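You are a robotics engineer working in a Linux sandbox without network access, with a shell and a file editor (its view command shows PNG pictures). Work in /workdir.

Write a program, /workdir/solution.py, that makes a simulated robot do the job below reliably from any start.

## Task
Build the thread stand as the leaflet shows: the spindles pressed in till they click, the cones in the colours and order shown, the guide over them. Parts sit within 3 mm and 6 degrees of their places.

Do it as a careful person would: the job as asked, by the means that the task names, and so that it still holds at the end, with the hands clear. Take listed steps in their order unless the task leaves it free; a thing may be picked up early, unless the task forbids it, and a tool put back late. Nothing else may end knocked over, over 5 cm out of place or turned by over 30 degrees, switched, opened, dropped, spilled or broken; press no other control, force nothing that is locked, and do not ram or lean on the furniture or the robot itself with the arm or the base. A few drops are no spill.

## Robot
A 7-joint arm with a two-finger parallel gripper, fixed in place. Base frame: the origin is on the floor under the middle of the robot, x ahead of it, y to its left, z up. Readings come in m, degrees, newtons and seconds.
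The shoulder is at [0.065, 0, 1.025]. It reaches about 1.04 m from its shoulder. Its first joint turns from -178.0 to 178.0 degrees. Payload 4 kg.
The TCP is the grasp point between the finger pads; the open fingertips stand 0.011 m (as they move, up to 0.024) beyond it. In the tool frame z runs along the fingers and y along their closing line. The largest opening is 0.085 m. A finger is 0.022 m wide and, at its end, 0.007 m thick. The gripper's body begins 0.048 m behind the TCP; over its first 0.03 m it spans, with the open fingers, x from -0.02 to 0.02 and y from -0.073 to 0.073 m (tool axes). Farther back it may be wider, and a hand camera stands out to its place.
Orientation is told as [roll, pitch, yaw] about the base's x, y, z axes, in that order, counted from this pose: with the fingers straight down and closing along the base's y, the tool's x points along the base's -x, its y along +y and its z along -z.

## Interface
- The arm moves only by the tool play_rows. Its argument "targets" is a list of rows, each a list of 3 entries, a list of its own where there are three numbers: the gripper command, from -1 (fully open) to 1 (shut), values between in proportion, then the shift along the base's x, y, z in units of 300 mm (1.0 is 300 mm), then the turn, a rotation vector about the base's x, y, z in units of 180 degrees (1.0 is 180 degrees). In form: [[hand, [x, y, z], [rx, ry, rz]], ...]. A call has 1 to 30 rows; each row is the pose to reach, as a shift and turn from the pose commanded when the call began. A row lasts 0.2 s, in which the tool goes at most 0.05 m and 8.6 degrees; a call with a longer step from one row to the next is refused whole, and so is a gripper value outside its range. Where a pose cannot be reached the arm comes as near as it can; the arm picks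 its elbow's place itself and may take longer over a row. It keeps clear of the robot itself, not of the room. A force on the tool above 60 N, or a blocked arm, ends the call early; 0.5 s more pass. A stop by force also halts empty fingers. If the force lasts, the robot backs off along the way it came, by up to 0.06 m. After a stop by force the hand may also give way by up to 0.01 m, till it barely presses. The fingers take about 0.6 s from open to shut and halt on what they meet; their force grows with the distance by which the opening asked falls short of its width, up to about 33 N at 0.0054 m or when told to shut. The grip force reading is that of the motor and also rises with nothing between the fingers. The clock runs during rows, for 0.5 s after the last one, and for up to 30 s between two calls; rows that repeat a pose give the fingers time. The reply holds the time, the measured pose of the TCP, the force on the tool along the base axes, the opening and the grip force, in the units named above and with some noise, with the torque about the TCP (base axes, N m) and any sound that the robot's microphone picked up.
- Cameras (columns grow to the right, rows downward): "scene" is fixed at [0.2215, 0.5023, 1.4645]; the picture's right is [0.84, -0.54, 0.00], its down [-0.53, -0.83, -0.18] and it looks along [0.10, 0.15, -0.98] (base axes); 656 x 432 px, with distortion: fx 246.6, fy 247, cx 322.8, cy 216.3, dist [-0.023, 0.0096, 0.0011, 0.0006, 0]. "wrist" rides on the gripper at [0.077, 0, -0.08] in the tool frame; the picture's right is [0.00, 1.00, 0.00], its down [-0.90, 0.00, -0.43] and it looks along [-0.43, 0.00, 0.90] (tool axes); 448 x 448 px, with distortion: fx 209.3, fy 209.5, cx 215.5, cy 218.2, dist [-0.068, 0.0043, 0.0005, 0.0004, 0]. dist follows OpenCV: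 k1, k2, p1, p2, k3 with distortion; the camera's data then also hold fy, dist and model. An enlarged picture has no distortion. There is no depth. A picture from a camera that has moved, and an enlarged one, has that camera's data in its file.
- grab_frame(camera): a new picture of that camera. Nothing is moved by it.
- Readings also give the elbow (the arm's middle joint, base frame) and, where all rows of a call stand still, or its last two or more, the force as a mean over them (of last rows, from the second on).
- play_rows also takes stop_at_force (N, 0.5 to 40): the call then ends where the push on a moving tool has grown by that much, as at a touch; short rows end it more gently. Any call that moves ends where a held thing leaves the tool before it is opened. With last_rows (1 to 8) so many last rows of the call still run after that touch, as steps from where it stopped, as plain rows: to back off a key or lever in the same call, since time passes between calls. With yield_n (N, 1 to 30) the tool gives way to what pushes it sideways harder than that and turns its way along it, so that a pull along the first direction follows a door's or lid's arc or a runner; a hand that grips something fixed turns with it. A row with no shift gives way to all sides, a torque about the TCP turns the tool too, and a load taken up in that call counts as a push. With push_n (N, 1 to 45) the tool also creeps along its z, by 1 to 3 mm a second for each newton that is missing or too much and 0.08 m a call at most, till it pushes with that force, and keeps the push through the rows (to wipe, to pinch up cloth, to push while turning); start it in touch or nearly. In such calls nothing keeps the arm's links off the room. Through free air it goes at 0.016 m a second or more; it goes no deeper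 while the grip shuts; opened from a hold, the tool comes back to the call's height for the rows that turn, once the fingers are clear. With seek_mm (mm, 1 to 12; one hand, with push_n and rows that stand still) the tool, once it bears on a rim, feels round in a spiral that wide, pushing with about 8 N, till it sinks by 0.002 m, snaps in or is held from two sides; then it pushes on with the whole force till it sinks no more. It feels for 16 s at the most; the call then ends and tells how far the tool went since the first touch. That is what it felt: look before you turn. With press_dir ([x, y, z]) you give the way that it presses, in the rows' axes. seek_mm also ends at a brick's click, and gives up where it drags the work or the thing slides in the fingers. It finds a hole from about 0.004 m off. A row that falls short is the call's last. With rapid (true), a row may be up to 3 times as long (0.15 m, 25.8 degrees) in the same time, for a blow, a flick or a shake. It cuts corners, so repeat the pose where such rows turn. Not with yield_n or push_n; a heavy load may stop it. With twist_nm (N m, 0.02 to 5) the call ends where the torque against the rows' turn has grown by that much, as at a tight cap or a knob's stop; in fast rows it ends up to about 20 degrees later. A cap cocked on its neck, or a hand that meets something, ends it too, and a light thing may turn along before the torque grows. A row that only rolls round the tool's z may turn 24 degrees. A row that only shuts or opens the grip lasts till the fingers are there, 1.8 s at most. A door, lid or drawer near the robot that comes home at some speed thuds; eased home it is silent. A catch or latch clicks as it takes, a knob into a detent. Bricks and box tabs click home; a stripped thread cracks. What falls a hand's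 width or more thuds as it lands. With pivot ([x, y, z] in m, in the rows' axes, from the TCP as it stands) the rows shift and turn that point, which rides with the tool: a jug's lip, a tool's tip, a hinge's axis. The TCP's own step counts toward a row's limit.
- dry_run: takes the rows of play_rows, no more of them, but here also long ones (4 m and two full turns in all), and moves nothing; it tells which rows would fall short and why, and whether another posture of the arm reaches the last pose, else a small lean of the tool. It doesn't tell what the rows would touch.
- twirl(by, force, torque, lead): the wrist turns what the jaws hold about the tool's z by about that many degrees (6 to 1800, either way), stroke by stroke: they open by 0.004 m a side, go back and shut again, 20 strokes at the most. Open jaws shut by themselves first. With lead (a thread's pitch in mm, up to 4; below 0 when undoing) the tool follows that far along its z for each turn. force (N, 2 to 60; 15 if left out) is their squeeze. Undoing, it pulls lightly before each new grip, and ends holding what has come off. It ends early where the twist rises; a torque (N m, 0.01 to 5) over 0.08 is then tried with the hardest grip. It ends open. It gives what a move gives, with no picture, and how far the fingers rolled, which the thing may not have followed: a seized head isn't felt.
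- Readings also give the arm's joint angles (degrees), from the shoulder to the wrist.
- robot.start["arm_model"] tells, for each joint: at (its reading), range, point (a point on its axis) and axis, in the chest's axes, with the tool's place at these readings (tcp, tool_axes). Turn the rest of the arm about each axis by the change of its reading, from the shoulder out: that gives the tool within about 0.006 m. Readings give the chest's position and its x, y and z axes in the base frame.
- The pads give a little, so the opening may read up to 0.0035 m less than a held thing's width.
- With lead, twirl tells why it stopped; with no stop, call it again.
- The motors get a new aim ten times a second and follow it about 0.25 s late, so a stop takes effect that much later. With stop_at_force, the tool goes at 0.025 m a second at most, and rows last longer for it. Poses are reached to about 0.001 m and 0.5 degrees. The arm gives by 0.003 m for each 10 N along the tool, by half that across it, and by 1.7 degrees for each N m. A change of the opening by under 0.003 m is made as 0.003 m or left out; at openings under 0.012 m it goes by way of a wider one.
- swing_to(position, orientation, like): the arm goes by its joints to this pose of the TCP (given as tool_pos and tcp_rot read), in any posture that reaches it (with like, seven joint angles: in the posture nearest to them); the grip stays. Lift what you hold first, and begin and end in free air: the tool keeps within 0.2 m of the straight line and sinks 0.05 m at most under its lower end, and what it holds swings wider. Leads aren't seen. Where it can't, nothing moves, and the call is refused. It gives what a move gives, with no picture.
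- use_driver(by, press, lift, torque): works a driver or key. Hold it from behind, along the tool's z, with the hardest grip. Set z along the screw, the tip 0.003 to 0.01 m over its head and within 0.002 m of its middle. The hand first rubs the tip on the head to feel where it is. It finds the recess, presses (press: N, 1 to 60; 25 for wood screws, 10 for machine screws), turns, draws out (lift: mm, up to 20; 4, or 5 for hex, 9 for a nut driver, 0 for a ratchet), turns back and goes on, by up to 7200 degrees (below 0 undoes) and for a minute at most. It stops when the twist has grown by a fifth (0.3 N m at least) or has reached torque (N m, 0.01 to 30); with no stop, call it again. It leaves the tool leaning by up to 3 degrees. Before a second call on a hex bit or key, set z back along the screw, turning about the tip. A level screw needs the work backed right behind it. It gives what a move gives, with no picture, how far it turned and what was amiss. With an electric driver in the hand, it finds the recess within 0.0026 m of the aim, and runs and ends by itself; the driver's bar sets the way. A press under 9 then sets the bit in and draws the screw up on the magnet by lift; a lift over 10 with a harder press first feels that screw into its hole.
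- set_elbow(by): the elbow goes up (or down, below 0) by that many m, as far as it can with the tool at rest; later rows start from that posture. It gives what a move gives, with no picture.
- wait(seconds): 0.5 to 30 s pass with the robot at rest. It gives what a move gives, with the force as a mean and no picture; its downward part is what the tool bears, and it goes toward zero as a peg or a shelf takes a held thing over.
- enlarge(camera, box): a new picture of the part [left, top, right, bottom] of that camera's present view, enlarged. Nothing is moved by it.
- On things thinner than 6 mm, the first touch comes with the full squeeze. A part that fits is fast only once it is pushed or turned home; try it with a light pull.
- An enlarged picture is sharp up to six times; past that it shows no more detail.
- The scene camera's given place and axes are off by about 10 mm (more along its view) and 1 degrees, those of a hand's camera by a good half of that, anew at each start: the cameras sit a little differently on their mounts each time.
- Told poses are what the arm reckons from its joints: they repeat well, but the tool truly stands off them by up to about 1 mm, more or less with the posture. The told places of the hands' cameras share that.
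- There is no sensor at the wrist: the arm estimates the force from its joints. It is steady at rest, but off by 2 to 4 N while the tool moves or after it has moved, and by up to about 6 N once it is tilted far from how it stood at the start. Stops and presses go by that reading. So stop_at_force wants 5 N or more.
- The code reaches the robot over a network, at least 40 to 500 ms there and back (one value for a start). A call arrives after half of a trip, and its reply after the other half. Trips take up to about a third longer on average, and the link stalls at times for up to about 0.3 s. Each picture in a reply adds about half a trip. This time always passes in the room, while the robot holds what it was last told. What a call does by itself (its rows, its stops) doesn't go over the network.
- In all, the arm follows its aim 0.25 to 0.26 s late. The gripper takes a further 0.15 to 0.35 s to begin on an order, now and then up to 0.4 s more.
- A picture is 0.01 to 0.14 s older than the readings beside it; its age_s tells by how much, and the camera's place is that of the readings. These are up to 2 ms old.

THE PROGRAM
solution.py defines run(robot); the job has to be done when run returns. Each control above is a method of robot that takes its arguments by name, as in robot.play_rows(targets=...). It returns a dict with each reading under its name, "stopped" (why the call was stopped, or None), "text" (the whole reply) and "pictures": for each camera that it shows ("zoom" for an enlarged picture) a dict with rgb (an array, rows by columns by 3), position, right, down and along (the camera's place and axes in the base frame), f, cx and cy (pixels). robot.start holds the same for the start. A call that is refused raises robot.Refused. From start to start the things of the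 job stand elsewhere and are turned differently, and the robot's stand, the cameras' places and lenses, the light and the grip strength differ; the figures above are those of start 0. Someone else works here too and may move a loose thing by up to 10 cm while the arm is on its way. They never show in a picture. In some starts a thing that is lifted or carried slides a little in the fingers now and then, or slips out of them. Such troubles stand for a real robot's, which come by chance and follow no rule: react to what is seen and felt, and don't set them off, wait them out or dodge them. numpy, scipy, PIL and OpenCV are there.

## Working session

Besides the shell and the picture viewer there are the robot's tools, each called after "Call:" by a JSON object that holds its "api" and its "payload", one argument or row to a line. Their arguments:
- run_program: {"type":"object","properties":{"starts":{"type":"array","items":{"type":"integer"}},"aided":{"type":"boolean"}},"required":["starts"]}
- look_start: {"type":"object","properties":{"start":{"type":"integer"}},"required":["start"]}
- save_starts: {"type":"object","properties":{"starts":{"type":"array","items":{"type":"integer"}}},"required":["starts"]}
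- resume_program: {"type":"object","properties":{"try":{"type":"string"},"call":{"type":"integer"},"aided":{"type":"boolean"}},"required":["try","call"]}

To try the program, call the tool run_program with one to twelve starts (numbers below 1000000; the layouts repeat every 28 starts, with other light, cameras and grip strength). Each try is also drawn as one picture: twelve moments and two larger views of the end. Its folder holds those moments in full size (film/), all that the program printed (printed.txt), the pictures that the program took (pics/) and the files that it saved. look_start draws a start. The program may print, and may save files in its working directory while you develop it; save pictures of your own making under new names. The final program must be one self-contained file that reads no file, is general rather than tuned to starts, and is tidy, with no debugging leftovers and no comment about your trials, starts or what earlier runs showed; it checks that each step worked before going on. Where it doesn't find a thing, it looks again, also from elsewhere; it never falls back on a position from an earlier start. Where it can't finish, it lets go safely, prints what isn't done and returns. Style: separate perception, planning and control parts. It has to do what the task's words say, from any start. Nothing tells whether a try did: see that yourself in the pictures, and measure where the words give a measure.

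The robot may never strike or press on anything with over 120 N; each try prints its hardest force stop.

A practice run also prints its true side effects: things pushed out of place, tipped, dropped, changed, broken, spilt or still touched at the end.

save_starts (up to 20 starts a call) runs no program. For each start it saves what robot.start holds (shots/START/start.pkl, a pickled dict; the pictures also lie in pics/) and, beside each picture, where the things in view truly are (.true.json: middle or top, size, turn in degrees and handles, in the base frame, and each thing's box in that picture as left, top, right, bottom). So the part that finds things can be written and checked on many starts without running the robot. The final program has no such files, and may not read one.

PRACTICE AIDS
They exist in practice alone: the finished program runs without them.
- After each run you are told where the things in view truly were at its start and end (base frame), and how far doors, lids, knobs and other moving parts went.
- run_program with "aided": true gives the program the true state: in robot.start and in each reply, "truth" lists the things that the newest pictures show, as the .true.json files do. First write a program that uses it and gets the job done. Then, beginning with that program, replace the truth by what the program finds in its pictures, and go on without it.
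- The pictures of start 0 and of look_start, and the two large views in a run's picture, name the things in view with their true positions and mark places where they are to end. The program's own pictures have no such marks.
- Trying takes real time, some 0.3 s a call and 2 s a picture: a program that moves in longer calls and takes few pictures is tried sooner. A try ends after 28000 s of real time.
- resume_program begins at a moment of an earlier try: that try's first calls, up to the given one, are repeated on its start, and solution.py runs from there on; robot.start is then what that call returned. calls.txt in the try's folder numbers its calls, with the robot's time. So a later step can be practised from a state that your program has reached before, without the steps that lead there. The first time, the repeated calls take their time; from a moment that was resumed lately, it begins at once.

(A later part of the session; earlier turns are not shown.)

```bash
cd /workdir && cat src/f_control.py && cat tests.py && cat harness.py
```

```text
from e_planning import *  # LINK

# ======================================================================================================
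# Control
# ======================================================================================================

READ_AXES = np.diag([-1.0, 1.0, -1.0])   # the tool's axes where its orientation reads 0, 0, 0
FULL_WIDTH = 85                          # the fingers' largest opening, mm
OVER = 6 * MM                            # how far over a seat's mouth the felt way down begins
# Where to try a mouth, one place after the other: at its middle, then on two rings round it.
HOPS = np.vstack([np.zeros(3), heading(np.arange(6) * 60 * DEG) * 1.8 * MM,
                  heading((np.arange(6) + 0.5) * 60 * DEG) * 3.2 * MM])


class Setback(Exception):
    """A step didn't work out, and can be tried again after a new look."""


class Arm:
    """Moves the tool and the fingers, and keeps the latest readings.

    aim, opening: the commanded pose and the commanded opening (mm); pose, width: the measured ones.
    offset: the steady shift and turn, in base axes, from the pose that is read to the one that the camera tells.
    """

    def __init__(self, robot):
        self.robot, self.kinematics = robot, Kinematics(robot.start)
        self.clicked, self.held_up, self.held_width, self.offset = False, False, None, np.zeros((2, 3))
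        self.note(robot.start)
        self.aim, self.opening = self.pose, FULL_WIDTH

    def note(self, reply):
        axes = Rotation.from_euler("xyz", reply["tcp_rot"], degrees=True).as_matrix() @ READ_AXES
        self.reading, self.joints = pose(reply["tool_pos"], axes), np.radians(reply["joint angles"])
        self.width, self.force = reply["width"] / MM, np.array(reply["wrist_force"])
        self.stopped = reply["stopped"] or ("out of reach" if "out of reach" in reply.get("text", "") else None)
        self.clicked |= "snap" in str(reply.get("heard"))

    def call(self, control, **arguments):
        try:
            self.note(control(**arguments))
        except self.robot.Refused as refusal:
            raise Setback(f"the robot refused a move ({refusal})") from refusal

    @property
    def pose(self):
        return pose(self.reading[:3, 3] + self.offset[0], turn(self.offset[1]) @ self.reading[:3, :3])

    @property
    def holds(self):
        return self.held_width is not None and self.width > 0.35 * self.held_width

    def off(self, tool):
        return np.linalg.norm((self.pose - tool)[:3, 3])

    def play(self, tools, **options):
        """Runs through tool poses that are a row apart. Returns whether it got to the last one without a stop."""
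        fingers = float(1 - 2 * self.opening / FULL_WIDTH)
        for first in range(0, len(tools), 30):
            batch = tools[first:first + 30]
            shifts, turns = (batch[:, :3, 3] - self.aim[:3, 3]) / 0.3, turn_between(self.aim, batch) / np.pi
            rows = [[fingers, shift.tolist(), turn_.tolist()] for shift, turn_ in zip(shifts, turns)]
            self.call(self.robot.play_rows, targets=rows, **options)
            self.aim = self.pose if self.stopped else batch[-1]
            if self.held_width is not None and not self.holds:
                raise Setback("the part slipped out of the fingers")
            if self.stopped:
                return False
        return True

    def move(self, stops, pace=1.0, fingers_first=False):
        """Goes through the stops in free air and comes to rest."""
        stops = [self.aim] + [b for a, b in itertools.pairwise([self.aim, *stops]) if np.abs(a - b).max() > 1e-5]
        tools = self.kinematics.sweep(stops, eased=True, pace=pace) if len(stops) > 1 else np.array(stops)
        if not self.play(np.array([self.aim] * fingers_first + [*tools, tools[-1]])) or self.off(tools[-1]) > 7 * MM:
            self.held_up, reason = True, self.stopped or "it touched something"
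            self.back_off([stops[0], *tools])
            raise Setback(f"the arm was held up ({reason})")
        gap = (self.pose - self.aim)[:3, 3]
        self.aim = shifted(self.aim, gap if np.linalg.norm(gap) > 2.5 * MM else 0.25 * gap)

    def back_off(self, tools):
        """Goes back a little along the tool poses that it has just failed to run through."""
        gaps = np.array([self.off(tool) for tool in tools])
        passed = [tool for tool, gap in zip(tools[:gaps.argmin()], gaps) if gap > 20 * MM]
        if self.play(self.kinematics.sweep([self.aim, passed[-1] if passed else tools[0]], eased=True, pace=0.5)):
            self.aim = self.pose

    def feel(self, start, way, depths, force):
        """Goes to a nearby pose and from there through the depths along a direction, till it meets the force."""
        tools = [*self.kinematics.sweep([self.aim, start]), *shifted(start, np.multiply.outer(depths, way))]
        free = self.play(np.array(tools), stop_at_force=force)
        if not free:
            self.aim = shifted(start, way * ((self.pose - start)[:3, 3] @ way))
        return free

    def shift(self, by):
        """A short straight step, in touch or not."""
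        self.play(np.array([shifted(self.aim, by)] * 2))

    def ease_off(self):
        """Stops pushing on what the tool touches."""
        if self.off(self.aim) > 2.5 * MM:
            self.move([self.pose], pace=0.3)

    def shut(self):
        self.opening = 0
        self.play(np.array([self.aim] * 2))

    def wait(self, seconds):
        self.call(self.robot.wait, seconds=seconds)

    def swing(self, tool, joints):
        """Goes by the joints to a pose and a posture."""
        angles = Rotation.from_matrix(tool[:3, :3] @ READ_AXES).as_euler("xyz", degrees=True)
        self.call(self.robot.swing_to, position=tool[:3, 3].tolist(), orientation=angles.tolist(),
                  like=np.degrees(joints).tolist())
        self.aim = tool if self.off(tool) < 2.5 * MM else self.pose


def creep(length, slowly=0.0):
    """Depths for a felt move over a length, in short steps over its first stretch."""
    return np.r_[np.arange(2 * MM, slowly, 2 * MM), np.linspace(slowly, length, int((length - slowly) / (20 * MM)) + 2)[1:]]


class Hand:
    """The moves that are made in touch with things."""
    TOUCH = 7           # force that counts as a touch, N
    PUSH = 16           # push that a gripped part bears without sliding in the fingers, N
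    FIRM = 50           # hardest push with the fingertips, N

    def __init__(self, arm):
        self.arm = arm

    def height_over(self, tool):
        return self.arm.pose[2, 3] - tool[2, 3]

    def grip(self, tool, width):
        """From where it hovers, goes to a tool pose and closes the fingers on a part of this width (mm)."""
        arm, hover, opening = self.arm, raised(tool, -HOVER), self.arm.opening
        arm.feel(hover, tool[:3, 2], creep(HOVER), self.TOUCH)
        if arm.off(tool) > 3 * MM:
            arm.move([hover], pace=0.5)
            raise Setback("the hand met something on its way to the part")
        arm.shut()
        if not max(width - 9, 0.35 * width) < arm.width < width + 5:
            self.let_go(opening)
            raise Setback("the fingers didn't close on the part")
        arm.held_width = width

    def lift(self, height, opening):
        """Lifts the gripped part; if it is caught, puts it back and opens to a width (mm)."""
        arm, start = self.arm, self.arm.aim
        if not arm.feel(start, UP, creep(height), 2 * self.TOUCH):
            arm.move([start], pace=0.3)
            self.let_go(opening)
            raise Setback("the part is caught on something")

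    def let_go(self, opening):
        """Opens to a width (mm) and backs away along the fingers."""
        arm = self.arm
        arm.ease_off()
        arm.opening, arm.held_width = min(opening, FULL_WIDTH), None
        arm.move([raised(arm.aim, -HOVER)], pace=0.6, fingers_first=True)

    def lower(self, tool, entry, foot):
        """Lowers the held part along the upright line through a tool pose. Returns whether it came to bear.

        foot: the part's lower end in the tool's frame, which is kept on its line though the tool leans a little.
        """
        arm = self.arm
        lean = (arm.aim - arm.pose)[:3, :3] @ foot
        start = pose(tool[:3, 3] + lean + UP * (entry + OVER), arm.aim[:3, :3])
        return not arm.feel(start, -UP, creep(OVER + entry + 16 * MM, slowly=2 * OVER), self.TOUCH)

    def insert(self, tool, seat, foot, tries):
        """From over its mouth, brings the held part into a seat, where the tool has this pose."""
        arm, arm.clicked = self.arm, False
        for hop in HOPS[:tries]:
            bears = self.lower(shifted(tool, hop), seat.entry, foot) or seat.kind.clicks
            if not arm.clicked and (seat.kind.clicks or self.height_over(tool) > 3 * MM):
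                arm.feel(arm.aim, -UP, creep(self.height_over(tool) + 26 * MM, slowly=16 * MM), self.PUSH)
            if arm.clicked or self.height_over(tool) < seat.entry - 5 * MM:
                break
            arm.move([shifted(arm.aim, UP * (min(seat.entry, 15 * MM) + OVER))], pace=0.5)
        else:
            raise Setback(f"the {seat.name} didn't find its way in")
        if not arm.clicked and (self.height_over(tool) > 4 * MM or not bears):
            if arm.feel(arm.aim, UP, creep(seat.entry + 2 * GAP - self.height_over(tool)), self.PUSH):
                raise Setback(f"the {seat.name} didn't go home")

    def press(self, tool):
        """From over a tool pose, pushes straight down with the shut fingertips, till it clicks or at the hardest.

        Returns whether what it pressed on is now as low as the pose says.
        """
        arm, arm.clicked, unloaded = self.arm, False, self.arm.force
        above = arm.aim
        arm.feel(above, -UP, creep(self.height_over(tool) + 12 * MM), self.TOUCH)
        start = arm.pose
        for _ in range(16):
            missing = self.FIRM - (arm.force - unloaded)[2]
            if arm.clicked or missing < 1 or self.height_over(tool) < -7 * MM:
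                break
            arm.shift((start - arm.pose)[:3, 3] * (1, 1, 0) - UP * np.clip(0.6 * missing, 1.5, 5) * MM)
        arm.ease_off()
        home = arm.clicked or abs(self.height_over(tool)) < 2.5 * MM
        arm.move([above], pace=0.5)
        return home


class Eyes:
    """Takes pictures with the hand's camera and the fixed one."""

    def __init__(self, robot, arm):
        self.robot, self.arm, self.camera = robot, arm, Camera()
        self.pairs = []     # for each picture so far, the tool's pose as read and the camera's as told
        self.latest = self.view(robot.start["pictures"]["wrist"])

    @property
    def mount(self):
        """The hand camera's pose in the tool's frame."""
        return inverse(self.latest.tool) @ self.latest.pose

    def hand(self):
        return hand_shape(int(round(self.arm.width)))

    def from_pose(self, tool):
        """A stand-in for the view from a tool pose, to tell what it would show."""
        return self.latest.carried(tool, self.hand())

    def view(self, picture):
        view = View(picture, self.camera)
        self.pairs.append((self.arm.reading, view.told))
        told_mount, self.arm.offset = reconcile(*np.swapaxes(self.pairs, 0, 1))
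        view.tool = view.told @ inverse(told_mount)
        view.covers = [(self.hand(), view.tool)]
        return view

    def look(self):
        self.latest = self.view(self.robot.grab_frame(camera="wrist")["pictures"]["wrist"])
        return self.latest

    def look_closely(self, points, detail=0.0):
        """An enlarged picture that holds the points, with pixels no finer than `detail` (m) there."""
        view = self.from_pose(self.arm.pose)
        pixels = np.clip(view.project(points), 0, view.size)
        finest = detail / view.pixel_size(points.mean(0)) * view.size.min()
        side = int(np.clip(max(np.ptp(pixels, axis=0).max() + 24, finest), view.size.min() / 5.5, view.size.min()))
        corner = np.clip((pixels.min(0) + pixels.max(0) - side) / 2, 0, view.size - side).astype(int)
        reply = self.robot.enlarge(camera="wrist", box=[*corner.tolist(), *(corner + side).tolist()])
        return self.view(reply["pictures"]["zoom"])

    def look_at(self, kind, frame):
        """A whole picture, and an enlarged one of a part at this pose."""
        return [self.look(), self.look_closely(apply(frame, kind.shape.corners), kind.detail * MM)]

    def look_from_above(self):
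        return View(self.robot.grab_frame(camera="scene")["pictures"]["scene"], Camera())
_TEST={}
def _near(r,p): return np.abs(np.array(r.start['tool_pos'])-p).max()<0.0015
_ins=Hand.insert
def _insert(self,tool,seat,foot,tries):
    if _TEST.get('short') and seat.kind.clicks and _TEST['short'].pop(0):
        _note('TEST short'); self.arm.clicked=False
        self.arm.feel(shifted(tool,UP*(seat.entry+OVER)),-UP,creep(seat.entry+OVER-6*MM),7); return
    return _ins(self,tool,seat,foot,tries)
Hand.insert=_insert
_carry=Job.carry
def _dropping(self):
    k=self.held.part.kind.name
    if k in _TEST.get('drop',[]):
        _TEST['drop'].remove(k); _note('TEST drop '+k)
        leave=self.choose_seat()[1]
        way=self.planner.route(self.arm.joints,self.arm.aim,shifted(leave,UP*(self.bound_for.entry+LIFT)),self.held)
        tools=self.arm.kinematics.sweep([self.arm.aim]+list(way[0]),eased=True)
        self.arm.play(tools[:max(1,int(len(tools)*_TEST['at']))])
        self.arm.opening=FULL_WIDTH; hw,self.arm.held_width=self.arm.held_width,None
        self.arm.play(np.array([self.arm.aim]*4)); self.arm.held_width=hw; self.arm.opening=0
        self.arm.play(np.array([self.arm.aim]*2))
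    return _carry(self)
Job.carry=_dropping
_take=Job.take
def _watch(self,way):
    _take(self,way)
    if way.grip.cost>5:
        for _ in range(2):
            self.arm.wait(2); _note('WATCH'); self.measure_load(self.eyes.look_at(way.part.kind,self.arm.pose@self.held.held))
Job.take=_watch
_run2=run
def run(robot):
    _TEST.clear()
    for p,t in _CASES:
        if _near(robot,p): _TEST.update(copy.deepcopy(t)); print('test',t)
    _run2(robot)
_CASES=[((0.3263, 0.3237, 1.0465),dict(short=[0,1,1]+[0]*20,drop=['cone holder','mast'],at=0.5)),
        ((0.433, 0.1548, 1.0778),dict(drop=['spindle','cone','guide'],at=0.5))]
import pickle as _pk, time as _tm, traceback as _tb
NOTES=[]; _R=[None]
def _note(text):
    r=_R[0]; NOTES.append('%4d %s'%(len(r.log) if r else -1,text))
def _f(T):
    s=step_of(T); return '[%s]'%' '.join('%.1f'%x for x in np.r_[s[:3]/MM,s[3:]/DEG])
_SH={id(k.shape):k.name for k in (SPINDLES,HOLDERS,CONES,MASTS,GUIDES)}; _SH.update({id(BASE):'base',id(LEAFLET):'leaflet'})
_locate=locate
def locate(views,shape,guess,covers=(),starts=()):
    import sys
    frame,borne=_locate(views,shape,guess,covers,starts); who=sys._getframe(1).f_code.co_name; who=sys._getframe(2).f_code.co_name if who=='locate_loose' else who
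    if who not in('at_rest','find_base','calibrate','<listcomp>') and not (who=='vanished' and borne>.5):
        _note('  %s %s %.2f d%s'%(who,_SH.get(id(shape)),borne,_f(inverse(guess.about)@frame@inverse(guess.frame)@guess.about)))
    return frame,borne
def _wrap(cls,name,show):
    old=getattr(cls,name)
    def new(self,*a,**k):
        try: out=old(self,*a,**k)
        except Setback as e: _note('%s SETBACK %s'%(name,e)); raise
        _note('%s %s'%(name,show(self,out,*a,**k))); return out
    setattr(cls,name,new)
_b=lambda job,T:_f(inverse(job.world.base)@T)
_wrap(Job,'plan',lambda s,w,*a:'%s %s c%.1f o%d take%s leave%s %s'%(w.part.colour,w.part.kind.name,w.cost,w.opening,_b(s,w.take),_b(s,w.leave),'' if w.seat in s.world.seats else 'PARK'))
_parts=lambda s,*a:' '.join('%s%s%s'%(p.colour[:3],p.kind.name[0],_b(s,p.pose)) for p in s.world.loose())+' missing %s'%[(k.name,c) for k,c in s.world.missing()]
_wrap(Job,'survey',lambda s,o:'base %s mount %s order %s '%(_f(s.world.base),_f(s.eyes.camera.mount),[x.colour for x in s.world.seats[8:12]])+_parts(s))
_wrap(Job,'search',_parts); _wrap(Job,'repose',lambda s,o:np.degrees(s.arm.joints).round())
_wrap(Job,'take',lambda s,o,w:'width %.1f'%s.arm.width); _wrap(Job,'deliver',lambda s,o:'done'); _wrap(Job,'inspect',lambda s,o:'ok')
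_st=lambda s,T:'off %s F %s %s'%(_f(pose((s.arm.pose-T)[:3,3],s.arm.pose[:3,:3]@T[:3,:3].T)),s.arm.force.round(1),'CLICK' if s.arm.clicked else '')
_wrap(Hand,'lower',lambda s,o,T,*a:_st(s,T)+' '+str(s.arm.stopped)[:20]); _wrap(Hand,'insert',lambda s,o,T,*a,**k:_st(s,T)); _wrap(Hand,'press',lambda s,o,T:str(o))
_sr=sits_right
def sits_right(world,seat,frame,slack):
    ok=_sr(world,seat,frame,slack); _note('  sits %s %s %s'%(seat.name,_f(inverse(world.place_of(seat))@frame),ok)); return ok
_wrap(Job,'measure_load',lambda s,o,v:'%.1f w%.1f'%(o/MM,s.arm.width))
class Logged:
    def __init__(s,robot):
        s._r=robot; s.start=robot.start; s.Refused=robot.Refused; s.log=[]; s.t0=_tm.time(); s.f=open('log.pkl','wb'); _pk.dump(dict(s.start),s.f)
    def __getattr__(s,name):
        def call(**kw):
            o=getattr(s._r,name)(**kw); _pk.dump((name,kw,o,_tm.time()-s.t0),s.f); s.log.append(o.get('time_s',0))
            if len(s.log)%10==0: s.save()
            if o.get('heard'): _note('  heard %s F %s'%(o['heard'],o.get('wrist_force')))
            if o.get('stopped') and ('stop_at_force' not in kw or 'the force on' not in o['stopped']): _note('  stopped %s'%o['stopped'])
            return o
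        return call
    def save(s):
        s.f.flush(); open('notes.txt','w').write('\n'.join(NOTES)+'\n')
_run=run
def run(robot):
    r=_R[0]=Logged(robot); NOTES.clear()
    try: _run(r)
    except Exception: print(_tb.format_exc())
    finally:
        r.save(); print('calls',len(r.log),'real %.0f'%(_tm.time()-r.t0),'cpu %.0f'%_tm.process_time(),'MB',__import__('resource').getrusage(0).ru_maxrss//1024)
```

```bash
cd /workdir && cat src/e_planning.py
```

```text
from d_search import *  # LINK

# ======================================================================================================
# Planning
# ======================================================================================================

DOWNWARD = np.diag([1.0, -1.0, -1.0])    # tool axes with the fingers down and the camera toward +x
ROW_SHIFT, ROW_TURN = 46 * MM, 8.4 * DEG # longest step of a row
HOVER = 70 * MM                          # how far the hand stands back along its fingers to look at a part
LIFT = 45 * MM                           # straight rise after taking a part, and height of arrival over its place
GAP = 12 * MM                            # room kept in transit
CRUISE = 125 * MM                        # least height over the board in transit: above any loose part
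OPEN_TO_LEAVE = 13                       # opening beyond a part's width, mm
# Ways to come at a part: opening beyond its width, level offset to the side (mm), skew (degrees), and a demerit.
CENTRED = [(20, 0, 0, 0), (13, 0, 0, 0.6), (7, 0, 0, 1.1)]
OFF_CENTRE = [(25, offset, 0, 1.0) for offset in (9, -9)]
ASKEW = [(opening, offset, skew, 1.8) for opening, offset in ((13, 0), (25, 9), (25, -9)) for skew in (7, -7)]
POLE = np.array([-0.072, 0.15])          # the upright on the robot's stand, which the arm has to keep away from


class Kinematics:
    """The arm's joints, after the model that the robot gives."""

    def __init__(self, start):
        model = start["arm_model"]
        chest = pose(start["chest position"], np.transpose(start["chest axes"]))
        self.zero, self.limits = np.radians(model["at"]), np.radians(model["range"])
        self.limits[3, 0] += 10 * DEG
        self.points, self.axes = apply(chest, model["point"]), unit(np.array(model["axis"]) @ chest[:3, :3].T)
        self.tool = chest @ pose(model["tcp"], np.transpose(model["tool_axes"]))
        self.shoulder = self.points[1]
        self.upper, self.fore, self.hand = np.linalg.norm(
            np.diff([*self.points[1::2], self.tool[:3, 3]], axis=0), axis=1)

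    def forward(self, joints):
        """The tool's pose, and a point and the direction of each joint's axis."""
        turns = turn(self.axes * (joints - self.zero)[:, None])
        steps = pose(self.points - (turns @ self.points[..., None])[..., 0], turns)
        links = np.array(list(itertools.accumulate(steps, np.matmul)))
        points, axes = (links[:, :3, :3] @ np.stack([self.points, self.axes])[..., None])[..., 0]
        return links[-1] @ self.tool, points + links[:, :3, 3], axes

    def toward(self, joints, target):
        """The least change of the joints that brings the tool to a nearby target, to first order."""
        tool, points, axes = self.forward(joints)
        rates = np.c_[np.cross(axes, tool[:3, 3] - points), 0.3 * axes].T
        error = np.r_[target[:3, 3] - tool[:3, 3], 0.3 * turn_between(tool, target)]
        return rates.T @ np.linalg.solve(rates @ rates.T + 1e-5 * np.eye(6), error)

    def follow(self, joints, tools):
        """The joints along closely spaced tool poses; None if they come near a limit or have to swerve."""
        path, least = [], np.minimum(self.freedom(joints) - 0.1, 1)
        for tool in tools:
            step = self.toward(joints, tool)
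            joints = joints + step
            joints = joints + self.toward(joints, tool)
            if (self.freedom(joints) < least).any() or np.abs(step).max() > 28 * DEG:
                return None
            path.append(joints)

    def freedom(self, joints):
        """How far each joint is from its limits and the links from the pole; 1 is just enough."""
        points = self.forward(joints)[1]
        from_pole = np.linalg.norm(np.linspace(points[[1, 3]], points[[3, 5]], 6)[..., :2] - POLE, axis=-1).min()
        from_limits = np.minimum(joints - self.limits[:, 0], self.limits[:, 1] - joints)
        return np.r_[from_limits / (6 * DEG), (from_pole - 115 * MM) / (22 * MM)]

    def posture(self, tool):
        """Joints for a tool pose with the elbow high and swung away from the pole."""
        way = tool[:3, 3] - self.shoulder
        joints = np.r_[np.arctan2(way[1], way[0]) - 40 * DEG, np.radians([24, -52, 90, 20, 60, 0])]
        path = self.follow(joints, self.sweep([self.forward(joints)[0], tool]))
        return None if path is None else path[-1]

    def links(self, joints):
        """Balls (x, y, z, radius) along the forearm and the upper arm's lower end."""
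        points = self.forward(joints)[1]
        return np.c_[points[3] + (points[5] - points[3]) * np.linspace(0, 1, 6)[:, None], np.full(6, 60 * MM)]

    def bearing(self, tools):
        """Tool poses as place, lean of the fingers from straight down (x, y), and the camera's heading, unwrapped
        such that a blend of two bearings never rolls the camera past the robot, where the last joint ends."""
        way = tools[..., :3, 2]
        lean = unit(np.cross(-UP, way)) * angle_between(-UP, way)[..., None]
        front = (turn(-lean) @ tools[..., :3, :1])[..., 0]
        out = tools[..., :3, 3] - self.shoulder
        outward = np.arctan2(out[..., 1], out[..., 0])
        roll = (np.arctan2(front[..., 1], front[..., 0]) - outward + np.pi) % (2 * np.pi) - np.pi
        return np.concatenate([tools[..., :3, 3], lean[..., :2], (outward + roll)[..., None]], axis=-1), roll

    def sweep(self, stops, eased=False, pace=1.0):
        """Tool poses, a row apart, through the given ones (the first left out); eased ones start and end gently."""
        poses = []
        for a, b in itertools.pairwise(self.bearing(np.array(stops))[0]):
            angle = np.linalg.norm((b - a)[3:]) * np.sqrt(1 + max(np.hypot(*a[3:5]), np.hypot(*b[3:5])) / 2)
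            rows = max(np.linalg.norm((b - a)[:3]) / (ROW_SHIFT * pace), angle / ROW_TURN)
            count = int(np.ceil(1.5 * rows + 0.6 if eased else rows + 1e-6))
            shares = np.arange(1, count + 1)[:, None] / count
            mix = a + (b - a) * (shares ** 2 * (3 - 2 * shares) if eased else shares)
            poses.append(pose(mix[:, :3], turn(mix[:, 3:] * (1, 1, 0)) @ turn(mix[:, 3:] * UP) @ DOWNWARD))
        return np.concatenate(poses)

    def strain(self, tools):
        """How awkward tool poses are for the arm: about 0 at ease, 1 and more near its limits, infinite beyond."""
        ray = tools[..., :3, 3] - self.hand * tools[..., :3, 2] - self.shoulder
        reach = np.linalg.norm(ray, axis=-1)
        dip = np.arccos(np.clip((self.fore ** 2 + reach ** 2 - self.upper ** 2) / (2 * self.fore * reach), -1, 1))
        forearm = (turn(unit(np.cross(UP, ray)) * dip[..., None]) @ ray[..., None])[..., 0]
        bend, roll = angle_between(forearm, tools[..., :3, 2]), np.abs(self.bearing(tools)[1])
        full, from_pole = self.upper + self.fore, np.linalg.norm((self.shoulder + ray)[..., :2] - POLE, axis=-1)
        shares = np.stack([(reach - 0.88 * full) / (0.105 * full), (0.40 - reach) / 0.12, (bend / DEG - 80) / 30,
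                           (0.30 - np.hypot(ray[..., 0], ray[..., 1])) / 0.14, (roll / DEG - 60) / 108,
                           (0.19 - from_pole) / 0.05])
        cost = 1.5 * (np.maximum(shares, 0) ** 2).sum(0) + np.maximum(1 - bend / (25 * DEG), 0) + 0.1 * roll
        return np.where(shares.max(0) < 1, cost, np.inf)


def lowest(balls, frames):
    """For each frame, the height of the lowest point of its balls."""
    return (apply(frames, balls[:, :3])[..., 2] - balls[:, 3]).min(-1)


@dataclass
class Load:
    """What moves with the tool: the hand at an opening (mm), and perhaps a part at a pose in the tool's frame."""
    width: float
    part: Part = None
    held: np.ndarray = None

    @property
    def balls(self):
        balls = hand_shape(int(round(self.width))).balls
        if self.part is None:
            return balls
        carried = self.part.kind.shape.balls
        return np.vstack([balls, np.c_[apply(self.held, carried[:, :3]), carried[:, 3]]])


@dataclass
class Grip:
    """A way to hold a part: the tool's pose in the part's frame, the part's width there (mm), and a demerit."""
    tool: np.ndarray
    width: float
    cost: float = 0.0


@lru_cache(maxsize=None)
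def grips_for(kind):
    """All grips in which nothing but the pads touches the part, the best first."""
    grips = []
    tilts = kind.tilt + np.r_[-210:-20:12, -18:19:6, 28:99:10, 102:135:4]
    for (height, width, demerit), tilt, bite in itertools.product(kind.holds, tilts * DEG, kind.bites):
        sine, cosine = max(abs(np.sin(tilt)), 1e-6), abs(np.cos(tilt))
        overlap = min(12, (bite - 11 * cosine) / sine)
        if abs(tilt) > 155 * DEG or bite < 8 * sine * cosine or overlap < -9 or (overlap == 12 and bite < 12):
            continue
        axes, shallow = turn(-EY * tilt) @ DOWNWARD, (kind.bites[0] - bite) / np.ptp(kind.bites)
        cost = abs(tilt / DEG - kind.tilt) / 25 + (tilt < -10 * DEG) + demerit + 4.5 * shallow ** 2
        for side in (90, 270) if kind.turns == 1 else (90,):
            tool = turn_about_z(side * DEG) @ raised(pose(UP * height * MM, axes), (overlap - fingertip(width)) * MM)
            if clearance(hand_shape(width + 4).balls, tool, [(kind.shape, np.eye(4))]) > 0.4 * MM:
                grips.append(Grip(tool, width, cost))
    return sorted(grips, key=lambda grip: grip.cost)


def likenesses(kind, either_end=False, steps=24):
    """The turns in its own frame after which a part looks the same; so many steps if it is round."""
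    count = kind.turns or steps
    turns = turn_about_z(np.arange(count) * 2 * np.pi / count)
    if either_end and kind.reversible:
        return np.concatenate([turns, pose(2 * kind.shape.middle, turn(EX * np.pi)) @ turns])
    return turns


@dataclass
class Transfer:
    """A way to bring a part to a seat.

    opening: the width to come with beyond the part's (mm); lift: the first, straight rise; take, leave: tool poses.
    """
    part: Part
    seat: Seat
    grip: Grip
    opening: float
    lift: float
    take: np.ndarray
    leave: np.ndarray
    cost: float

    @property
    def load(self):
        return Load(self.grip.width, self.part, inverse(self.grip.tool))


class Planner:
    """Chooses grips, viewpoints and ways for the arm among the known things."""

    def __init__(self, kinematics, world):
        self.arm, self.world = kinematics, world
        column, pole = Shape(lathe([(0, 130), (1085, 130)])), Shape(lathe([(0, 25), (2000, 25)]))
        self.robot_body = [(column, np.eye(4)), (pole, pose([*POLE, 0]))]
        self.failed = []    # tool poses at which something went wrong, since a part was last seated
        self.parked = 0     # how many parts have been parked since then

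    def obstacles(self, *without):
        return self.world.bodies(*without) + self.world.unknown() + self.robot_body

    def wariness(self, tools):
        """A demerit for tool poses that are close to ones that failed."""
        gaps = [np.c_[(tools - failed)[:, :3, 3] / (30 * MM), turn_between(failed, tools) / (20 * DEG)]
                for failed in self.failed]
        return sum(4 * np.exp(-(gap ** 2).sum(1)) for gap in gaps)

    def hub(self):
        """A tool pose high over the table, and the arm's best posture there."""
        out = unit((apply(self.world.base, BOARD.centre) - self.arm.shoulder) * (1, 1, 0))
        place = (self.arm.shoulder + 0.48 * out) * (1, 1, 0) + UP * (self.world.base[2, 3] + 360 * MM)
        tool = pose(place, axes_from(-UP, out))
        return tool, self.arm.posture(tool)

    def is_aloft(self, tool):
        """Whether the empty hand has room enough round it for a move by the joints."""
        return clearance(Load(85).balls, tool, self.world.bodies(), 2 * HOVER) > HOVER

    def route(self, joints, start, goal, load):
        """A free way from one tool pose to another, as its stops and the joints at its end; None if there is none."""
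        bodies, balls = self.obstacles(load.part), load.balls
        at_ends = min(clearance(balls, np.array([start, goal]), bodies).min() - 1.5 * MM, GAP)
        far = np.linalg.norm((goal - start)[:2, 3]) > 80 * MM
        for stops in self.detours(start, goal, balls):
            sweeps = [self.arm.sweep(pair, pace=0.35) for pair in itertools.pairwise(stops)]
            level = np.concatenate(sweeps[1:-1] or sweeps)
            if far and lowest(balls, level).min() < self.world.base[2, 3] + CRUISE:
                continue
            if (clearance(balls, level, bodies).min() < (GAP if far else at_ends)
                    or clearance(balls, np.concatenate([sweeps[0], sweeps[-1]]), bodies).min() < at_ends):
                continue
            path = self.follow(joints, stops)
            if path is not None:
                return stops[1:], path[-1]
        return None

    def detours(self, start, goal, balls):
        """Ways to try: straight, then up, across and down with the balls ever higher, with or without a bend."""
        yield [start, goal]
        middle = self.arm.sweep([start, goal], pace=0.2)
        tools = np.array([start, middle[len(middle) // 2], goal])
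        bottoms = lowest(balls, tools)
        outward = unit((tools[1, :3, 3] - self.arm.shoulder) * (1, 1, 0)) * 110 * MM
        bends = (None, np.zeros(3), self.world.base[:3, 1] * -70 * MM, outward, -outward)
        for rise, k in sorted(itertools.product(np.r_[0:120:20, 120:330:40] * MM, range(len(bends))),
                              key=lambda way: way[0] + min(way[1], 2) * 35 * MM):
            over = shifted(tools, np.outer(bottoms[::2].max() + rise - bottoms, UP))
            stops = [start, over[0], *([shifted(over[1], bends[k])] if k else []), over[2], goal]
            if np.isfinite(self.arm.strain(np.array(stops[1:-1]))).all() or rise == 0:
                yield stops

    def follow(self, joints, stops):
        """The joints along straight moves through the stops, if the arm gets there with its links clear."""
        path = self.arm.follow(joints, self.arm.sweep(stops))
        if path is None:
            return None
        links = np.vstack([self.arm.links(joints) for joints in path[::-2]])
        return path if clearance(links, np.eye(4), self.world.bodies() + self.world.unknown()) > GAP else None

    def viewpoints(self, aim, eye, roll, mount):
        """Tool poses, best first, from which the camera looks at a point from about the given place.

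        roll: wished heading of the camera's side of the hand, counted from the way out from the robot.
        mount: the camera's pose in the tool's frame.
        """
        swerves = np.array(list(itertools.product(np.r_[-36:37:12] * DEG, repeat=2)))
        swerves, spins, scales = (np.array(a) for a in zip(*itertools.product(
            swerves, np.arange(18) * 20 * DEG, (1.0, 0.85, 1.15))))
        axes = axes_from(aim - eye, EX) @ turn(np.c_[swerves, 0 * spins]) @ turn(spins[:, None] * UP)
        places = aim - axes[..., 2] * np.linalg.norm(aim - eye) * scales[:, None]
        tools = pose(places, axes @ turn(EX * -13 * DEG)) @ inverse(mount)
        cost = (self.arm.strain(tools) + (swerves ** 2).sum(1) / (18 * DEG) ** 2 + 5 * np.abs(scales - 1)
                + ((self.arm.bearing(tools)[1] - roll) / (40 * DEG)) ** 2 + self.wariness(tools))
        tools = tools[np.argsort(cost)[:min(200, np.isfinite(cost).sum())]]
        if not len(tools):
            return tools
        return tools[clearance(Load(85).balls, tools, self.obstacles()) > 1.5 * GAP]

    def sights(self, load, leave, seat, view_from):
        """Two tool poses, apart from each other and near the seat's mouth, that show it beside the held part."""
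        mouth = self.world.mouth_of(seat) + heading(np.arange(8) * np.pi / 4) * 8 * MM
        back = unit((mouth.mean(0) - view_from(leave).eye) * (1, 1, 0))
        axes = np.array([np.cross(UP, back), back, UP]) * MM
        chosen = []
        for side in (1, -1):
            offsets = np.array(list(itertools.product(side * np.r_[20, 10, 0, 32], np.r_[0:61:12], (14, 28, 42))))
            tools = shifted(leave, UP * seat.entry + offsets @ axes)
            room = clearance(load.balls, tools, self.obstacles(load.part))
            cost = np.abs(offsets - (20 * side, 0, 0)) @ (1.5, 1, 0.7) + 1e3 * (room < 8 * MM)
            cost += 1e3 * np.isinf(self.arm.strain(tools))
            for k, tool in enumerate(tools):
                covers = [(load.part.kind.shape, tool @ load.held)]
                cost[k] += 150 * (1 - view_from(tool).shows(mouth, covers).mean())
            chosen.append(tools[cost.argmin()] if cost.min() < 1e3 else shifted(leave, UP * (seat.entry + GAP)))
        return chosen

    def stances(self, tools, width, opening, lift, part):
        """A demerit for each tool pose at which to take or leave a part (infinite: impossible).

        The hand has to come and go along its fingers at the opening, and to rise by `lift` while it holds.
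        """
        backed = np.stack([raised(tools, -back) for back in np.linspace(0, HOVER, 4)], axis=1)
        lifted = np.stack([shifted(tools, UP * lift * share) for share in (0, 0.15, 0.5, 1)], axis=1)
        cost = np.max([self.arm.strain(poses) for poses in (tools, backed[:, -1], lifted[:, -1])], axis=0)
        cost += self.wariness(tools)
        for bodies, wanted, weight in ((self.world.fixtures(), 4 * MM, 0.6),
                                       (self.world.things(part) + self.robot_body, 12 * MM, 5.0)):
            for hand, poses in ((Load(width + opening), backed), (Load(width), lifted)):
                left = np.flatnonzero(np.isfinite(cost))
                if len(left):
                    room = clearance(hand.balls, poses[left], bodies, wanted).min(1)
                    tight = (1 - room / wanted) ** 2 + 10 * np.maximum(0.25 - room / wanted, 0)
                    cost[left] += np.where(room > 0.5 * MM, weight * tight, np.inf)
        return cost

    def takings(self, grip, part, lift):
        """The best ways to take a part by a grip, as (demerit, tool pose, opening).

        A lying part may be taken off centre: the closing fingers then push it clear of its neighbours.
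        """
        lying = bool(abs(part.pose[2, 2]) < 0.3)
        centred = part.pose @ likenesses(part.kind, either_end=True, steps=48 if lying else 24) @ grip.tool
        centred = centred[(np.abs(centred[:, 2, 1]) < 0.55) & np.isfinite(self.arm.strain(centred))]
        if not len(centred):
            return []
        openings, offsets, skews, demerits = np.transpose(CENTRED + (OFF_CENTRE + ASKEW * (part.kind is CONES)) * lying)
        pads, aside = between_pads(centred), pose(np.outer(offsets, EY) * MM) @ turn_about_z(skews * DEG)
        tools = pads @ aside[:, None] @ inverse(pads) @ centred
        costs = demerits[:, None] + [self.stances(poses, grip.width, opening, lift, part)
                                     for poses, opening in zip(tools, openings)]
        best = costs.argmin(0)
        return [(costs[best[k], k], tools[best[k], k], openings[best[k]])
                for k in np.argsort(costs.min(0))[:4] if np.isfinite(costs[best[k], k])]

    def leavings(self, grip, part, seat):
        """The best ways to leave a part, held by a grip, in a seat, as (demerit, tool pose)."""
        tools = self.world.place_of(seat) @ likenesses(part.kind) @ grip.tool
        costs = self.stances(tools, grip.width, OPEN_TO_LEAVE, seat.entry + LIFT, part)
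        return [(costs[k], tools[k]) for k in np.argsort(costs)[:6] if np.isfinite(costs[k])]

    def pressings(self, part):
        """Tool poses, the best first, at which the shut fingertips stand on the top of an upright part."""
        top = pose(UP * part.kind.shape.high[2])
        tips = [raised(top @ pose(axes=turn(-EY * tilt * DEG) @ DOWNWARD), -fingertip(0) * MM) for tilt in (0, 7, 14)]
        tools = part.pose @ likenesses(part.kind) @ np.array(tips)[:, None]
        costs = [self.stances(poses, 0, 0, 0, part) + k for k, poses in enumerate(tools)]
        return tools.reshape(-1, 4, 4)[np.argsort(np.ravel(costs))[:np.isfinite(costs).sum()]]

    def swing(self, start, goal):
        return np.linalg.norm(np.diff(self.arm.bearing(np.array([start, goal]))[0][:, 3:], axis=0))

    def transfers(self, parts, seats, slack=0.8):
        """Ways to bring any of the parts, which are of one kind, to a seat for its colour, the best first."""
        found, lifts = [], [LIFT + self.world.sunk(part.kind, part.pose) for part in parts]
        for grip in grips_for(parts[0].kind):
            if len(found) > 30 and grip.cost > min(way.cost for way in found) + slack:
                break
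            leavings = {}
            for part, lift in zip(parts, lifts):
                for (take_cost, take, opening), seat in itertools.product(self.takings(grip, part, lift), seats):
                    if not seat.takes(part):
                        continue
                    if seat not in leavings:
                        leavings[seat] = self.leavings(grip, part, seat)[:3]
                    found += [Transfer(part, seat, grip, opening, lift, take, leave,
                                       grip.cost + take_cost + leave_cost + 0.15 * self.swing(take, leave))
                              for leave_cost, leave in leavings[seat]]
        return sorted(found, key=lambda way: way.cost)

    def parking(self, part, place):
        return Seat(part.kind, part.colour, inverse(self.world.base) @ place, GAP + self.world.sunk(part.kind, place))

    def parkings(self, part):
        """Free, level places on the board for a part, in each way that it can rest, as seats."""
        xs, ys = np.meshgrid(*(np.arange(low + 30 * MM, high, 25 * MM) for low, high in BOARD.corners[[0, -1], :2].T))
        spots = apply(self.world.base, np.c_[xs.ravel(), ys.ravel(), 0 * xs.ravel()])
        bodies = self.world.things(part) + [(FITTINGS, self.world.base), (BASE, self.world.base)]
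        shape, places = part.kind.shape, []
        for tilt in part.kind.parks:
            for yaw in np.arange(8 if tilt % 180 or part.kind.turns else 1) * 45 * DEG:
                frames = pose(spots) @ turn_about_z(yaw) @ rest_pattern(part.kind, tilt)[0]
                corners = apply(inverse(self.world.base) @ frames, shape.corners) - BOARD.centre
                inland = (BOARD.half - np.abs(corners))[..., :2].min((1, 2))
                room = np.minimum(clearance(shape.balls, frames, bodies, 80 * MM), 2 * inland + 10 * MM)
                for _ in range(2 if tilt % 180 else 5):
                    if room.max() > 12 * MM:
                        places.append(frames[room.argmax()])
                        room[np.linalg.norm(spots - spots[room.argmax()], axis=1) < 90 * MM] = 0
        return [self.parking(part, place) for place in places]

    def preparations(self, part, seats):
        """Ways to park a part, or a neighbour in its way, after which it is easier to seat; demerits count both."""
        wanted = [other for other in self.world.loose() if self.world.wants(other)]
        bodies = [(part.kind.shape, part.pose)]
        ways = []
        for mover in (other for other in wanted if clearance(other.kind.shape.balls, other.pose, bodies) < 25 * MM):
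            onward, resting = {}, mover.pose
            for way in self.transfers([mover], self.parkings(mover), slack=2.0):
                if way.seat not in onward and len(onward) < 14:
                    mover.pose = self.world.place_of(way.seat)
                    onward[way.seat] = min((then.cost for then in self.transfers([part], seats)), default=np.inf)
                    mover.pose = resting
                way.cost += onward.get(way.seat, np.inf) + 2 * self.parked
                ways += [way] if np.isfinite(way.cost) else []
        return ways

    def options(self, parts, seats):
        """What to do next for the seats: direct transfers, and preparations where those are awkward; the best first."""
        guide = self.world.seats[-1].part
        if guide is not None:   # it bars the way to all other seats
            parts, seats = [guide], self.parkings(guide)
        ways = self.transfers(parts, seats)
        easy = [way for way in ways if way.cost < 7]
        yield from easy[:25]
        yield from sorted(ways[len(easy):] + self.preparations(parts[0], seats), key=lambda way: way.cost)[:60]

    def rehearse(self, joints, tool, way):
        """Whether the arm, from these joints, can carry out the whole of a transfer."""
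        hover, lifted = raised(way.take, -HOVER), shifted(way.take, UP * way.lift)
        coming = self.route(joints, tool, hover, Load(way.grip.width + way.opening))
        taking = coming and self.follow(coming[1], [hover, way.take, lifted])
        return taking is not None and self.delivers(taking[-1], lifted, way.leave, way.seat, way.load)

    def delivers(self, joints, tool, leave, seat, load):
        above = shifted(leave, UP * (seat.entry + LIFT))
        going = self.route(joints, tool, above, load)
        return going is not None and self.follow(going[1], [above, leave, raised(leave, -HOVER)]) is not None

    def delivery(self, joints, tool, load, seats):
        """The best seat for the held part that the arm can serve, and the tool's pose there; None if there is none."""
        grip = Grip(inverse(load.held), load.width)
        ways = [(cost + 1.5 * self.swing(tool, leave), seat, leave)
                for seat in seats for cost, leave in self.leavings(grip, load.part, seat)]
        for _, seat, leave in sorted(ways, key=lambda way: way[0])[:12]:
            if self.delivers(joints, tool, leave, seat, load):
                return seat, leave
        return None

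    def aligned(self, tool, load, seat):
        """The tool pose, turned least from the given one, at which the held part sits in a seat."""
        place, now = self.world.place_of(seat), tool @ load.held
        if seat.kind.turns:
            frames = place @ likenesses(seat.kind)
            return frames[np.linalg.norm(turn_between(now, frames), axis=1).argmin()] @ inverse(load.held)
        return pose(place[:3, 3], axes_from(place[:3, 2], now[:3, 0])) @ inverse(load.held)
```

```bash
cd /workdir && cat src/b_kit.py && cat tmp/h2.py tmp/ed.py
```

```text
from a_geometry import *  # LINK

# ------------------------------------------------------------------------------------------------------
# The kit, its board and the hand (figures in millimetres)
# ------------------------------------------------------------------------------------------------------

# The base's frame: origin under its middle, x along the row of holes, y toward the socket.
HOLES = [(x, -15) for x in (-111, -37, 37, 111)]
SOCKET_Y = 38.4
BASE_TOP = 18
BASE_PLATE = Box((-155, 155), (-55, 55), (0, BASE_TOP))
BASE = Shape([BASE_PLATE, Box((-11.3, 11.3), (SOCKET_Y - 11.3, SOCKET_Y + 11.3), (BASE_TOP, 46))],
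             rings=[(x, y, BASE_TOP, 4.5) for x, y in HOLES],
             loops=[rectangle((-155, 155), (-55, 55), BASE_TOP), square(11.3, 45, SOCKET_Y), square(7.3, 46, SOCKET_Y)])

# The job board and what is fixed on it, in the frame of the base that it carries.
BOARD = Box((-340, 340), (-218, 62), (-10, 0))
RACK = Box((173, 327), (15, 39), (0, 22))
RACK_HOLES = [(185.2 + 43 * k, 27, 0) for k in range(4)]
RESTS = ([Box((x - 6, x + 6), (-108, -76), (0, 8)) for x in (-80, 80)] + [Box((-5, 5), (-147, -137), (0, 26))]
         + [Box((x - 7, x + 7), (-204, -187), (0, 26)) for x in (-75, 75)])
FITTINGS = Shape([RACK, *RESTS])
JOB_BOARD = Shape([BOARD, RACK, *RESTS])
TABLE = Box((-390, 390), (-235, 282), (-40, -10))
TABLE_AND_BEYOND = Shape([Box((-520, 520), (-330, 420), (-60, -10))])
HEADROOM = Shape([Box((-450, 450), (-240, 330), (-10, 290))])

# The leaflet's frame: origin in the middle of its lower edge, y toward its back.
LEAFLET_FACE = pose(axes=turn(EX * 60 * DEG))
LEAFLET = Shape([Box((-210, 210), (0, 299), (-5, 0), LEAFLET_FACE), Box((-210, 210), (0, 193), (-6, 0)),
                 Box((-150, 150), (95, 170), (0, 160))],
                loops=[apply(LEAFLET_FACE, rectangle((-210, 210), (0, 299), 0))])
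PICTURED_CONES = [(22, 63, 0), (39, 58, 0), (56, 53, 0), (74, 47, 0)]   # on its face, in the finished stand's picture

SPINDLE = Shape(lathe([(0, 3), (1, 4), (109, 4), (110, 3)]), outlined=lathe([(1, 4), (109, 4)]),
                rings=[(0, 0, 110, 3), (0, 0, 109, 4), (0, 0, 1, 4), (0, 0, 0, 3)])
HOLDER = Shape(lathe([(0, 29.9), (4, 29.9), (4, 16.4), (25, 16.4), (40, 12)]),
               outlined=lathe([(4, 16.4), (25, 16.4), (40, 12)]),
               rings=[(0, 0, 0, 29.9), (0, 0, 4, 29.9), (0, 0, 40, 12), (0, 0, 40, 4.35), (0, 0, 0, 4.35)])
CONE = Shape(lathe([(0, 20), (6, 20), (6, 24), (10.5, 27.8), (98, 17.3), (102, 13.6), (102, 12.3), (110, 11.6)]),
             outlined=lathe([(10.5, 27.8), (98, 17.3)]),
             rings=[(0, 0, z, r) for z, r in ((110, 11.6), (110, 8.65), (102, 12.4), (10.5, 27.8), (0, 20), (0, 17))])
MAST = Shape([Box((-6, 6), (-6, 6), (2, 238)), Box((-5, 5), (-5, 5), (0, 240))],
             outlined=[Box((-6, 6), (-6, 6), (2, 238))], loops=[square(5, 0), square(5, 240)])
GUIDE_PIECES = [Box((-10.3, 10.3), (-10.3, 10.3), (0, 28)), Box((-6, 6), (-46, -10), (20, 28)),
                Box((-125, 125), (-61.3, -45.3), (20, 28))]
GUIDE = Shape(GUIDE_PIECES, outlined=GUIDE_PIECES, rings=[(x, -53.3, 28.4, r) for x, _ in HOLES for r in (5.6, 2.8)])


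def fingertip(width):
    """How far the fingertips stand beyond the TCP at this opening (both in mm)."""
    return np.sqrt(57.5 ** 2 - (width / 2 - 5.7) ** 2) - 33


@lru_cache(maxsize=None)
def hand_shape(width):
    """The gripper, its camera and the wrist in the tool's frame, at an opening in whole millimetres."""
    def link(start, end, half_width, thickness):
        start, end = np.r_[0, start], np.r_[0, end]
        frame = pose(start * MM, axes_from(end - start, EX))
        ends = (-thickness / 2, np.linalg.norm(end - start) + thickness / 2)
        return Box((-half_width, half_width), (-thickness / 2, thickness / 2), ends, frame)

    tip = fingertip(width)
    knuckle = np.array([width / 2 + 7.5, tip - 44.5])
    swing = 33.3 * DEG - np.arcsin((knuckle[0] - 13.2) / 57.5)
    crank = np.array([30.6, -83.5]) + 31.7 * np.array([np.cos(swing), np.sin(swing)])
    heel = knuckle + (18, -6.5)
    pieces = [Box((-19, 19), (-28, 28), (-62, -48)), Box((-20, 20), (-40, 40), (-80, -60)),
              Box((64, 102), (-15, 15), (-110, -74)), Box((-59, 80), (-16, 16), (-121, -90)),
              Box((-59, -30), (-16, 16), (-108, -78)),
              Box((20, 75), (-46, 46), (-172, -138)), *lathe([(-310, 47), (-135, 47), (-135, 39), (-78, 39)])]
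    for side in ((1, 1), (-1, 1)):
        pieces += [Box((-11, 11), sorted([side[0] * width / 2, side[0] * (width / 2 + 7.5)]), (tip - 37.5, tip)),
                   link((knuckle + (1, 25)) * side, (knuckle + (2, 2)) * side, 12, 12),
                   link((knuckle + (5, 11)) * side, heel * side, 13.5, 13),
                   link(heel * side, crank * side, 13.5, 13),
                   link(np.multiply((13.2, -77.5), side), knuckle * side, 19.5, 13),
                   link(np.multiply((30.6, -83.5), side), crank * side, 12, 16)]
    return Shape(pieces)


@dataclass(eq=False)
class Kind:
    """What all parts of one sort have in common. Their z points up when they are in place."""
    name: str
    shape: Shape
    turns: int              # how many turns about z look alike (0: all of them)
    reversible: bool        # whether either end may be the lower one
    rests: tuple            # tilts about x (degrees) at which it may be found
    parks: tuple            # those at which it can be put down on a flat top
    holds: tuple            # height and width (mm) at which the fingers may take it, each with a demerit
    bites: tuple            # how far the fingertips may pass its axis when they come from the side, mm
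    tilt: float             # best angle between the fingers' way and its axis, degrees
    detail: float           # finest pixel that helps to measure it, mm
    clicks: bool = False    # whether it has to be pressed till it clicks


SPINDLES = Kind("spindle", SPINDLE, turns=0, reversible=True, rests=(90, 0, 80, 70), parks=(90,),
                holds=((98, 8, 0),), bites=(20, 2.6), tilt=18, detail=0.12, clicks=True)
HOLDERS = Kind("cone holder", HOLDER, turns=0, reversible=False, rests=(0, 14, 116, 180), parks=(0, 116),
               holds=((22, 33, 0),), bites=(20, 10), tilt=28, detail=0.25)
CONES = Kind("cone", CONE, turns=0, reversible=False, rests=(0, 97), parks=(0, 97),
             holds=((80, 41, 0), (62, 45, 0.7), (42, 50, 1.5), (22, 55, 2.5)), bites=(20, 15, 9), tilt=20, detail=0.3)
MASTS = Kind("mast", MAST, turns=4, reversible=True, rests=(90,), parks=(90,),
             holds=((140, 12, 0), (152, 12, 0.1), (164, 12, 0.4), (125, 12, 0.4)), bites=(10.5, 4.3), tilt=58, detail=0.2)
GUIDES = Kind("guide", GUIDE, turns=1, reversible=False, rests=(0, 21.4, 180), parks=(21.4, 180),
              holds=((18, 21, 0),), bites=(20, 9), tilt=20, detail=0.3)

CONE_COLOURS = ("red", "yellow", "green", "blue", "white")
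KIT = [(MASTS, "white"), (GUIDES, "teal"), *[(HOLDERS, "black")] * 4, *((CONES, colour) for colour in CONE_COLOURS),
       *[(SPINDLES, "steel")] * 4]


@dataclass(eq=False)
class Part:
    kind: Kind
    colour: str
    pose: np.ndarray

    @property
    def middle(self):
        return apply(self.pose, self.kind.shape.middle)


@dataclass(eq=False)
class Seat:
    """A place for a part, relative to the base or to the part that carries it.

    entry: the part's travel from meeting its counterpart, at the seat's mouth, to sitting home.
    """
    kind: Kind
    colour: str
    offset: np.ndarray
    entry: float
    carrier: "Seat" = None
    part: Part = None
    pressed: bool = False   # whether a part that clicks has been pressed home
    amiss: int = 0          # how often a part has been seen not to sit right in it

    @property
    def name(self):
        return f"{self.colour} {self.kind.name}"

    @property
    def done(self):
        return self.part is not None and (self.pressed or not self.kind.clicks)

    def takes(self, part):
        return (self.kind, self.colour) == (part.kind, part.colour)


def stand_seats(cone_colours):
    """All seats in the order of the leaflet's steps; the colours are those of the cones from left to right."""
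    spindles = [Seat(SPINDLES, "steel", pose(np.array([x, y, 5]) * MM), 13 * MM) for x, y in HOLES]
    holders = [Seat(HOLDERS, "black", pose(UP * 13 * MM), 97 * MM, spindle) for spindle in spindles]
    cones = [Seat(CONES, colour, pose(UP * 17 * MM), 93 * MM, spindle) for spindle, colour in zip(spindles, cone_colours)]
    mast = Seat(MASTS, "white", pose(np.array([0, SOCKET_Y, BASE_TOP]) * MM), 28 * MM)
    return spindles + holders + cones + [mast, Seat(GUIDES, "teal", pose(UP * 220 * MM), 20 * MM, mast)]


@dataclass
class World:
    """What is known of the things on the table. The table's frame is where the base was at first."""
    table: np.ndarray
    base: np.ndarray
    leaflet: np.ndarray = None
    parts: list = field(default_factory=list)
    seats: list = field(default_factory=list)

    def fixtures(self):
        return [(TABLE_AND_BEYOND, self.table), (JOB_BOARD, self.base), (BASE, self.base)]

    def things(self, *without):
        """The leaflet and the parts, as (shape, pose)."""
        leaflet = [] if self.leaflet is None else [(LEAFLET, self.leaflet)]
        return leaflet + [(part.kind.shape, part.pose) for part in self.parts if part not in without]

    def bodies(self, *without):
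        return self.fixtures() + self.things(*without)

    def unknown(self):
        """The room that is left for things that haven't been surveyed yet, as (shape, pose)."""
        return [] if self.seats else [(HEADROOM, shifted(self.table, -UP * 160 * MM * (self.leaflet is not None)))]

    def loose(self):
        return [part for part in self.parts if all(seat.part is not part for seat in self.seats)]

    def next_seats(self):
        """The empty seats of the leaflet's first step that isn't done."""
        empty = [seat for seat in self.seats if seat.part is None]
        return [seat for seat in empty if seat.kind is empty[0].kind]

    def unseat(self, part):
        for seat in self.seats:
            if seat.part is part:
                seat.part, seat.pressed = None, False

    def move_base(self, frame):
        for seat in self.seats:
            if seat.part is not None:
                seat.part.pose = frame @ inverse(self.base) @ seat.part.pose
        self.base = frame

    def wants(self, part):
        """Whether the stand has an empty seat for such a part."""
        return any(seat.part is None and seat.takes(part) for seat in self.seats)

    def place_of(self, seat):
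        """A part's pose in a seat; on a carrier that leans, upright under the carrier's top."""
        if seat.carrier is None:
            return self.base @ seat.offset
        mouth = raised(seat.carrier.part.pose @ seat.offset, seat.entry)
        return pose(mouth[:3, 3] - UP * seat.entry, axes_from(UP, mouth[:3, 0]))

    def mouth_of(self, seat):
        return self.place_of(seat)[:3, 3] + UP * seat.entry

    def sunk(self, kind, frame):
        """How far a part at this pose has to rise to be free of a seat that it stands in."""
        ways_out = [self.mouth_of(seat) - frame[:3, 3] for seat in self.seats
                    if seat.kind is kind and (seat.carrier is None or seat.carrier.part is not None)]
        return max([0] + [way[2] for way in ways_out if np.hypot(*way[:2]) < 12 * MM])

    def missing(self):
        """The parts of the kit whose place is unknown, as (kind, colour)."""
        return list((Counter(KIT) - Counter((part.kind, part.colour) for part in self.parts)).elements())

    def floor(self, points, fittings=False):
        """The height of the table, the board or the base under points; with or without what stands up from them."""
        heights = np.full(points.shape[:-1], self.table[2, 3] + TABLE.corners[-1, 2])
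        local = apply(inverse(self.base), points)
        for box in (BOARD, *FITTINGS.pieces, *BASE.pieces) if fittings else (BOARD, BASE_PLATE):
            heights[(np.abs(local - box.centre) < box.half)[..., :2].all(-1)] = self.base[2, 3] + box.corners[-1, 2]
        return heights
import pickle,numpy as np
np.set_printoptions(suppress=True,precision=1,linewidth=200)
R=sum((pickle.load(open('tmp/h1_%d.pkl'%i,'rb')) for i in(0,1)),[]); print(len(R))
for r in R:
    b=r['b']; k=0
    for i,lead in((1,.03),(2,.08),(3,.1)):
        if b[i]>b[k]+lead and (i<3 or b[k]<.6): k=i
    moved=r['true'] is not None and np.abs(r['true']).max()>2.4
    if k or moved or b[0]<.5: print(r['run'][2:],r['c'],r['n'],r['kind'][-6:],'b',' '.join('%.2f'%x for x in b),'k',k,'mid',r['mid'][k],'foot',r['foot'][k],'true',r['true'],'tilt %.0f/%s'%(r['tilt'][k],r['ttilt']))
def sub(path, old, new, count=1):
    s=open(path).read()
    assert s.count(old)>=1, (path, old)
    assert count!=1 or s.count(old)==1, (path, old, s.count(old))
    open(path,'w').write(s.replace(old,new))
def between(path,a,b,new):
    s=open(path).read(); i=s.index(a); j=s.index(b,i); open(path,'w').write(s[:i]+new+s[j:])
A,B,C,D,E,F,G=['/workdir/src/%s.py'%n for n in ('a_geometry','b_kit','c_vision','d_search','e_planning','f_control','g_job')]
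```

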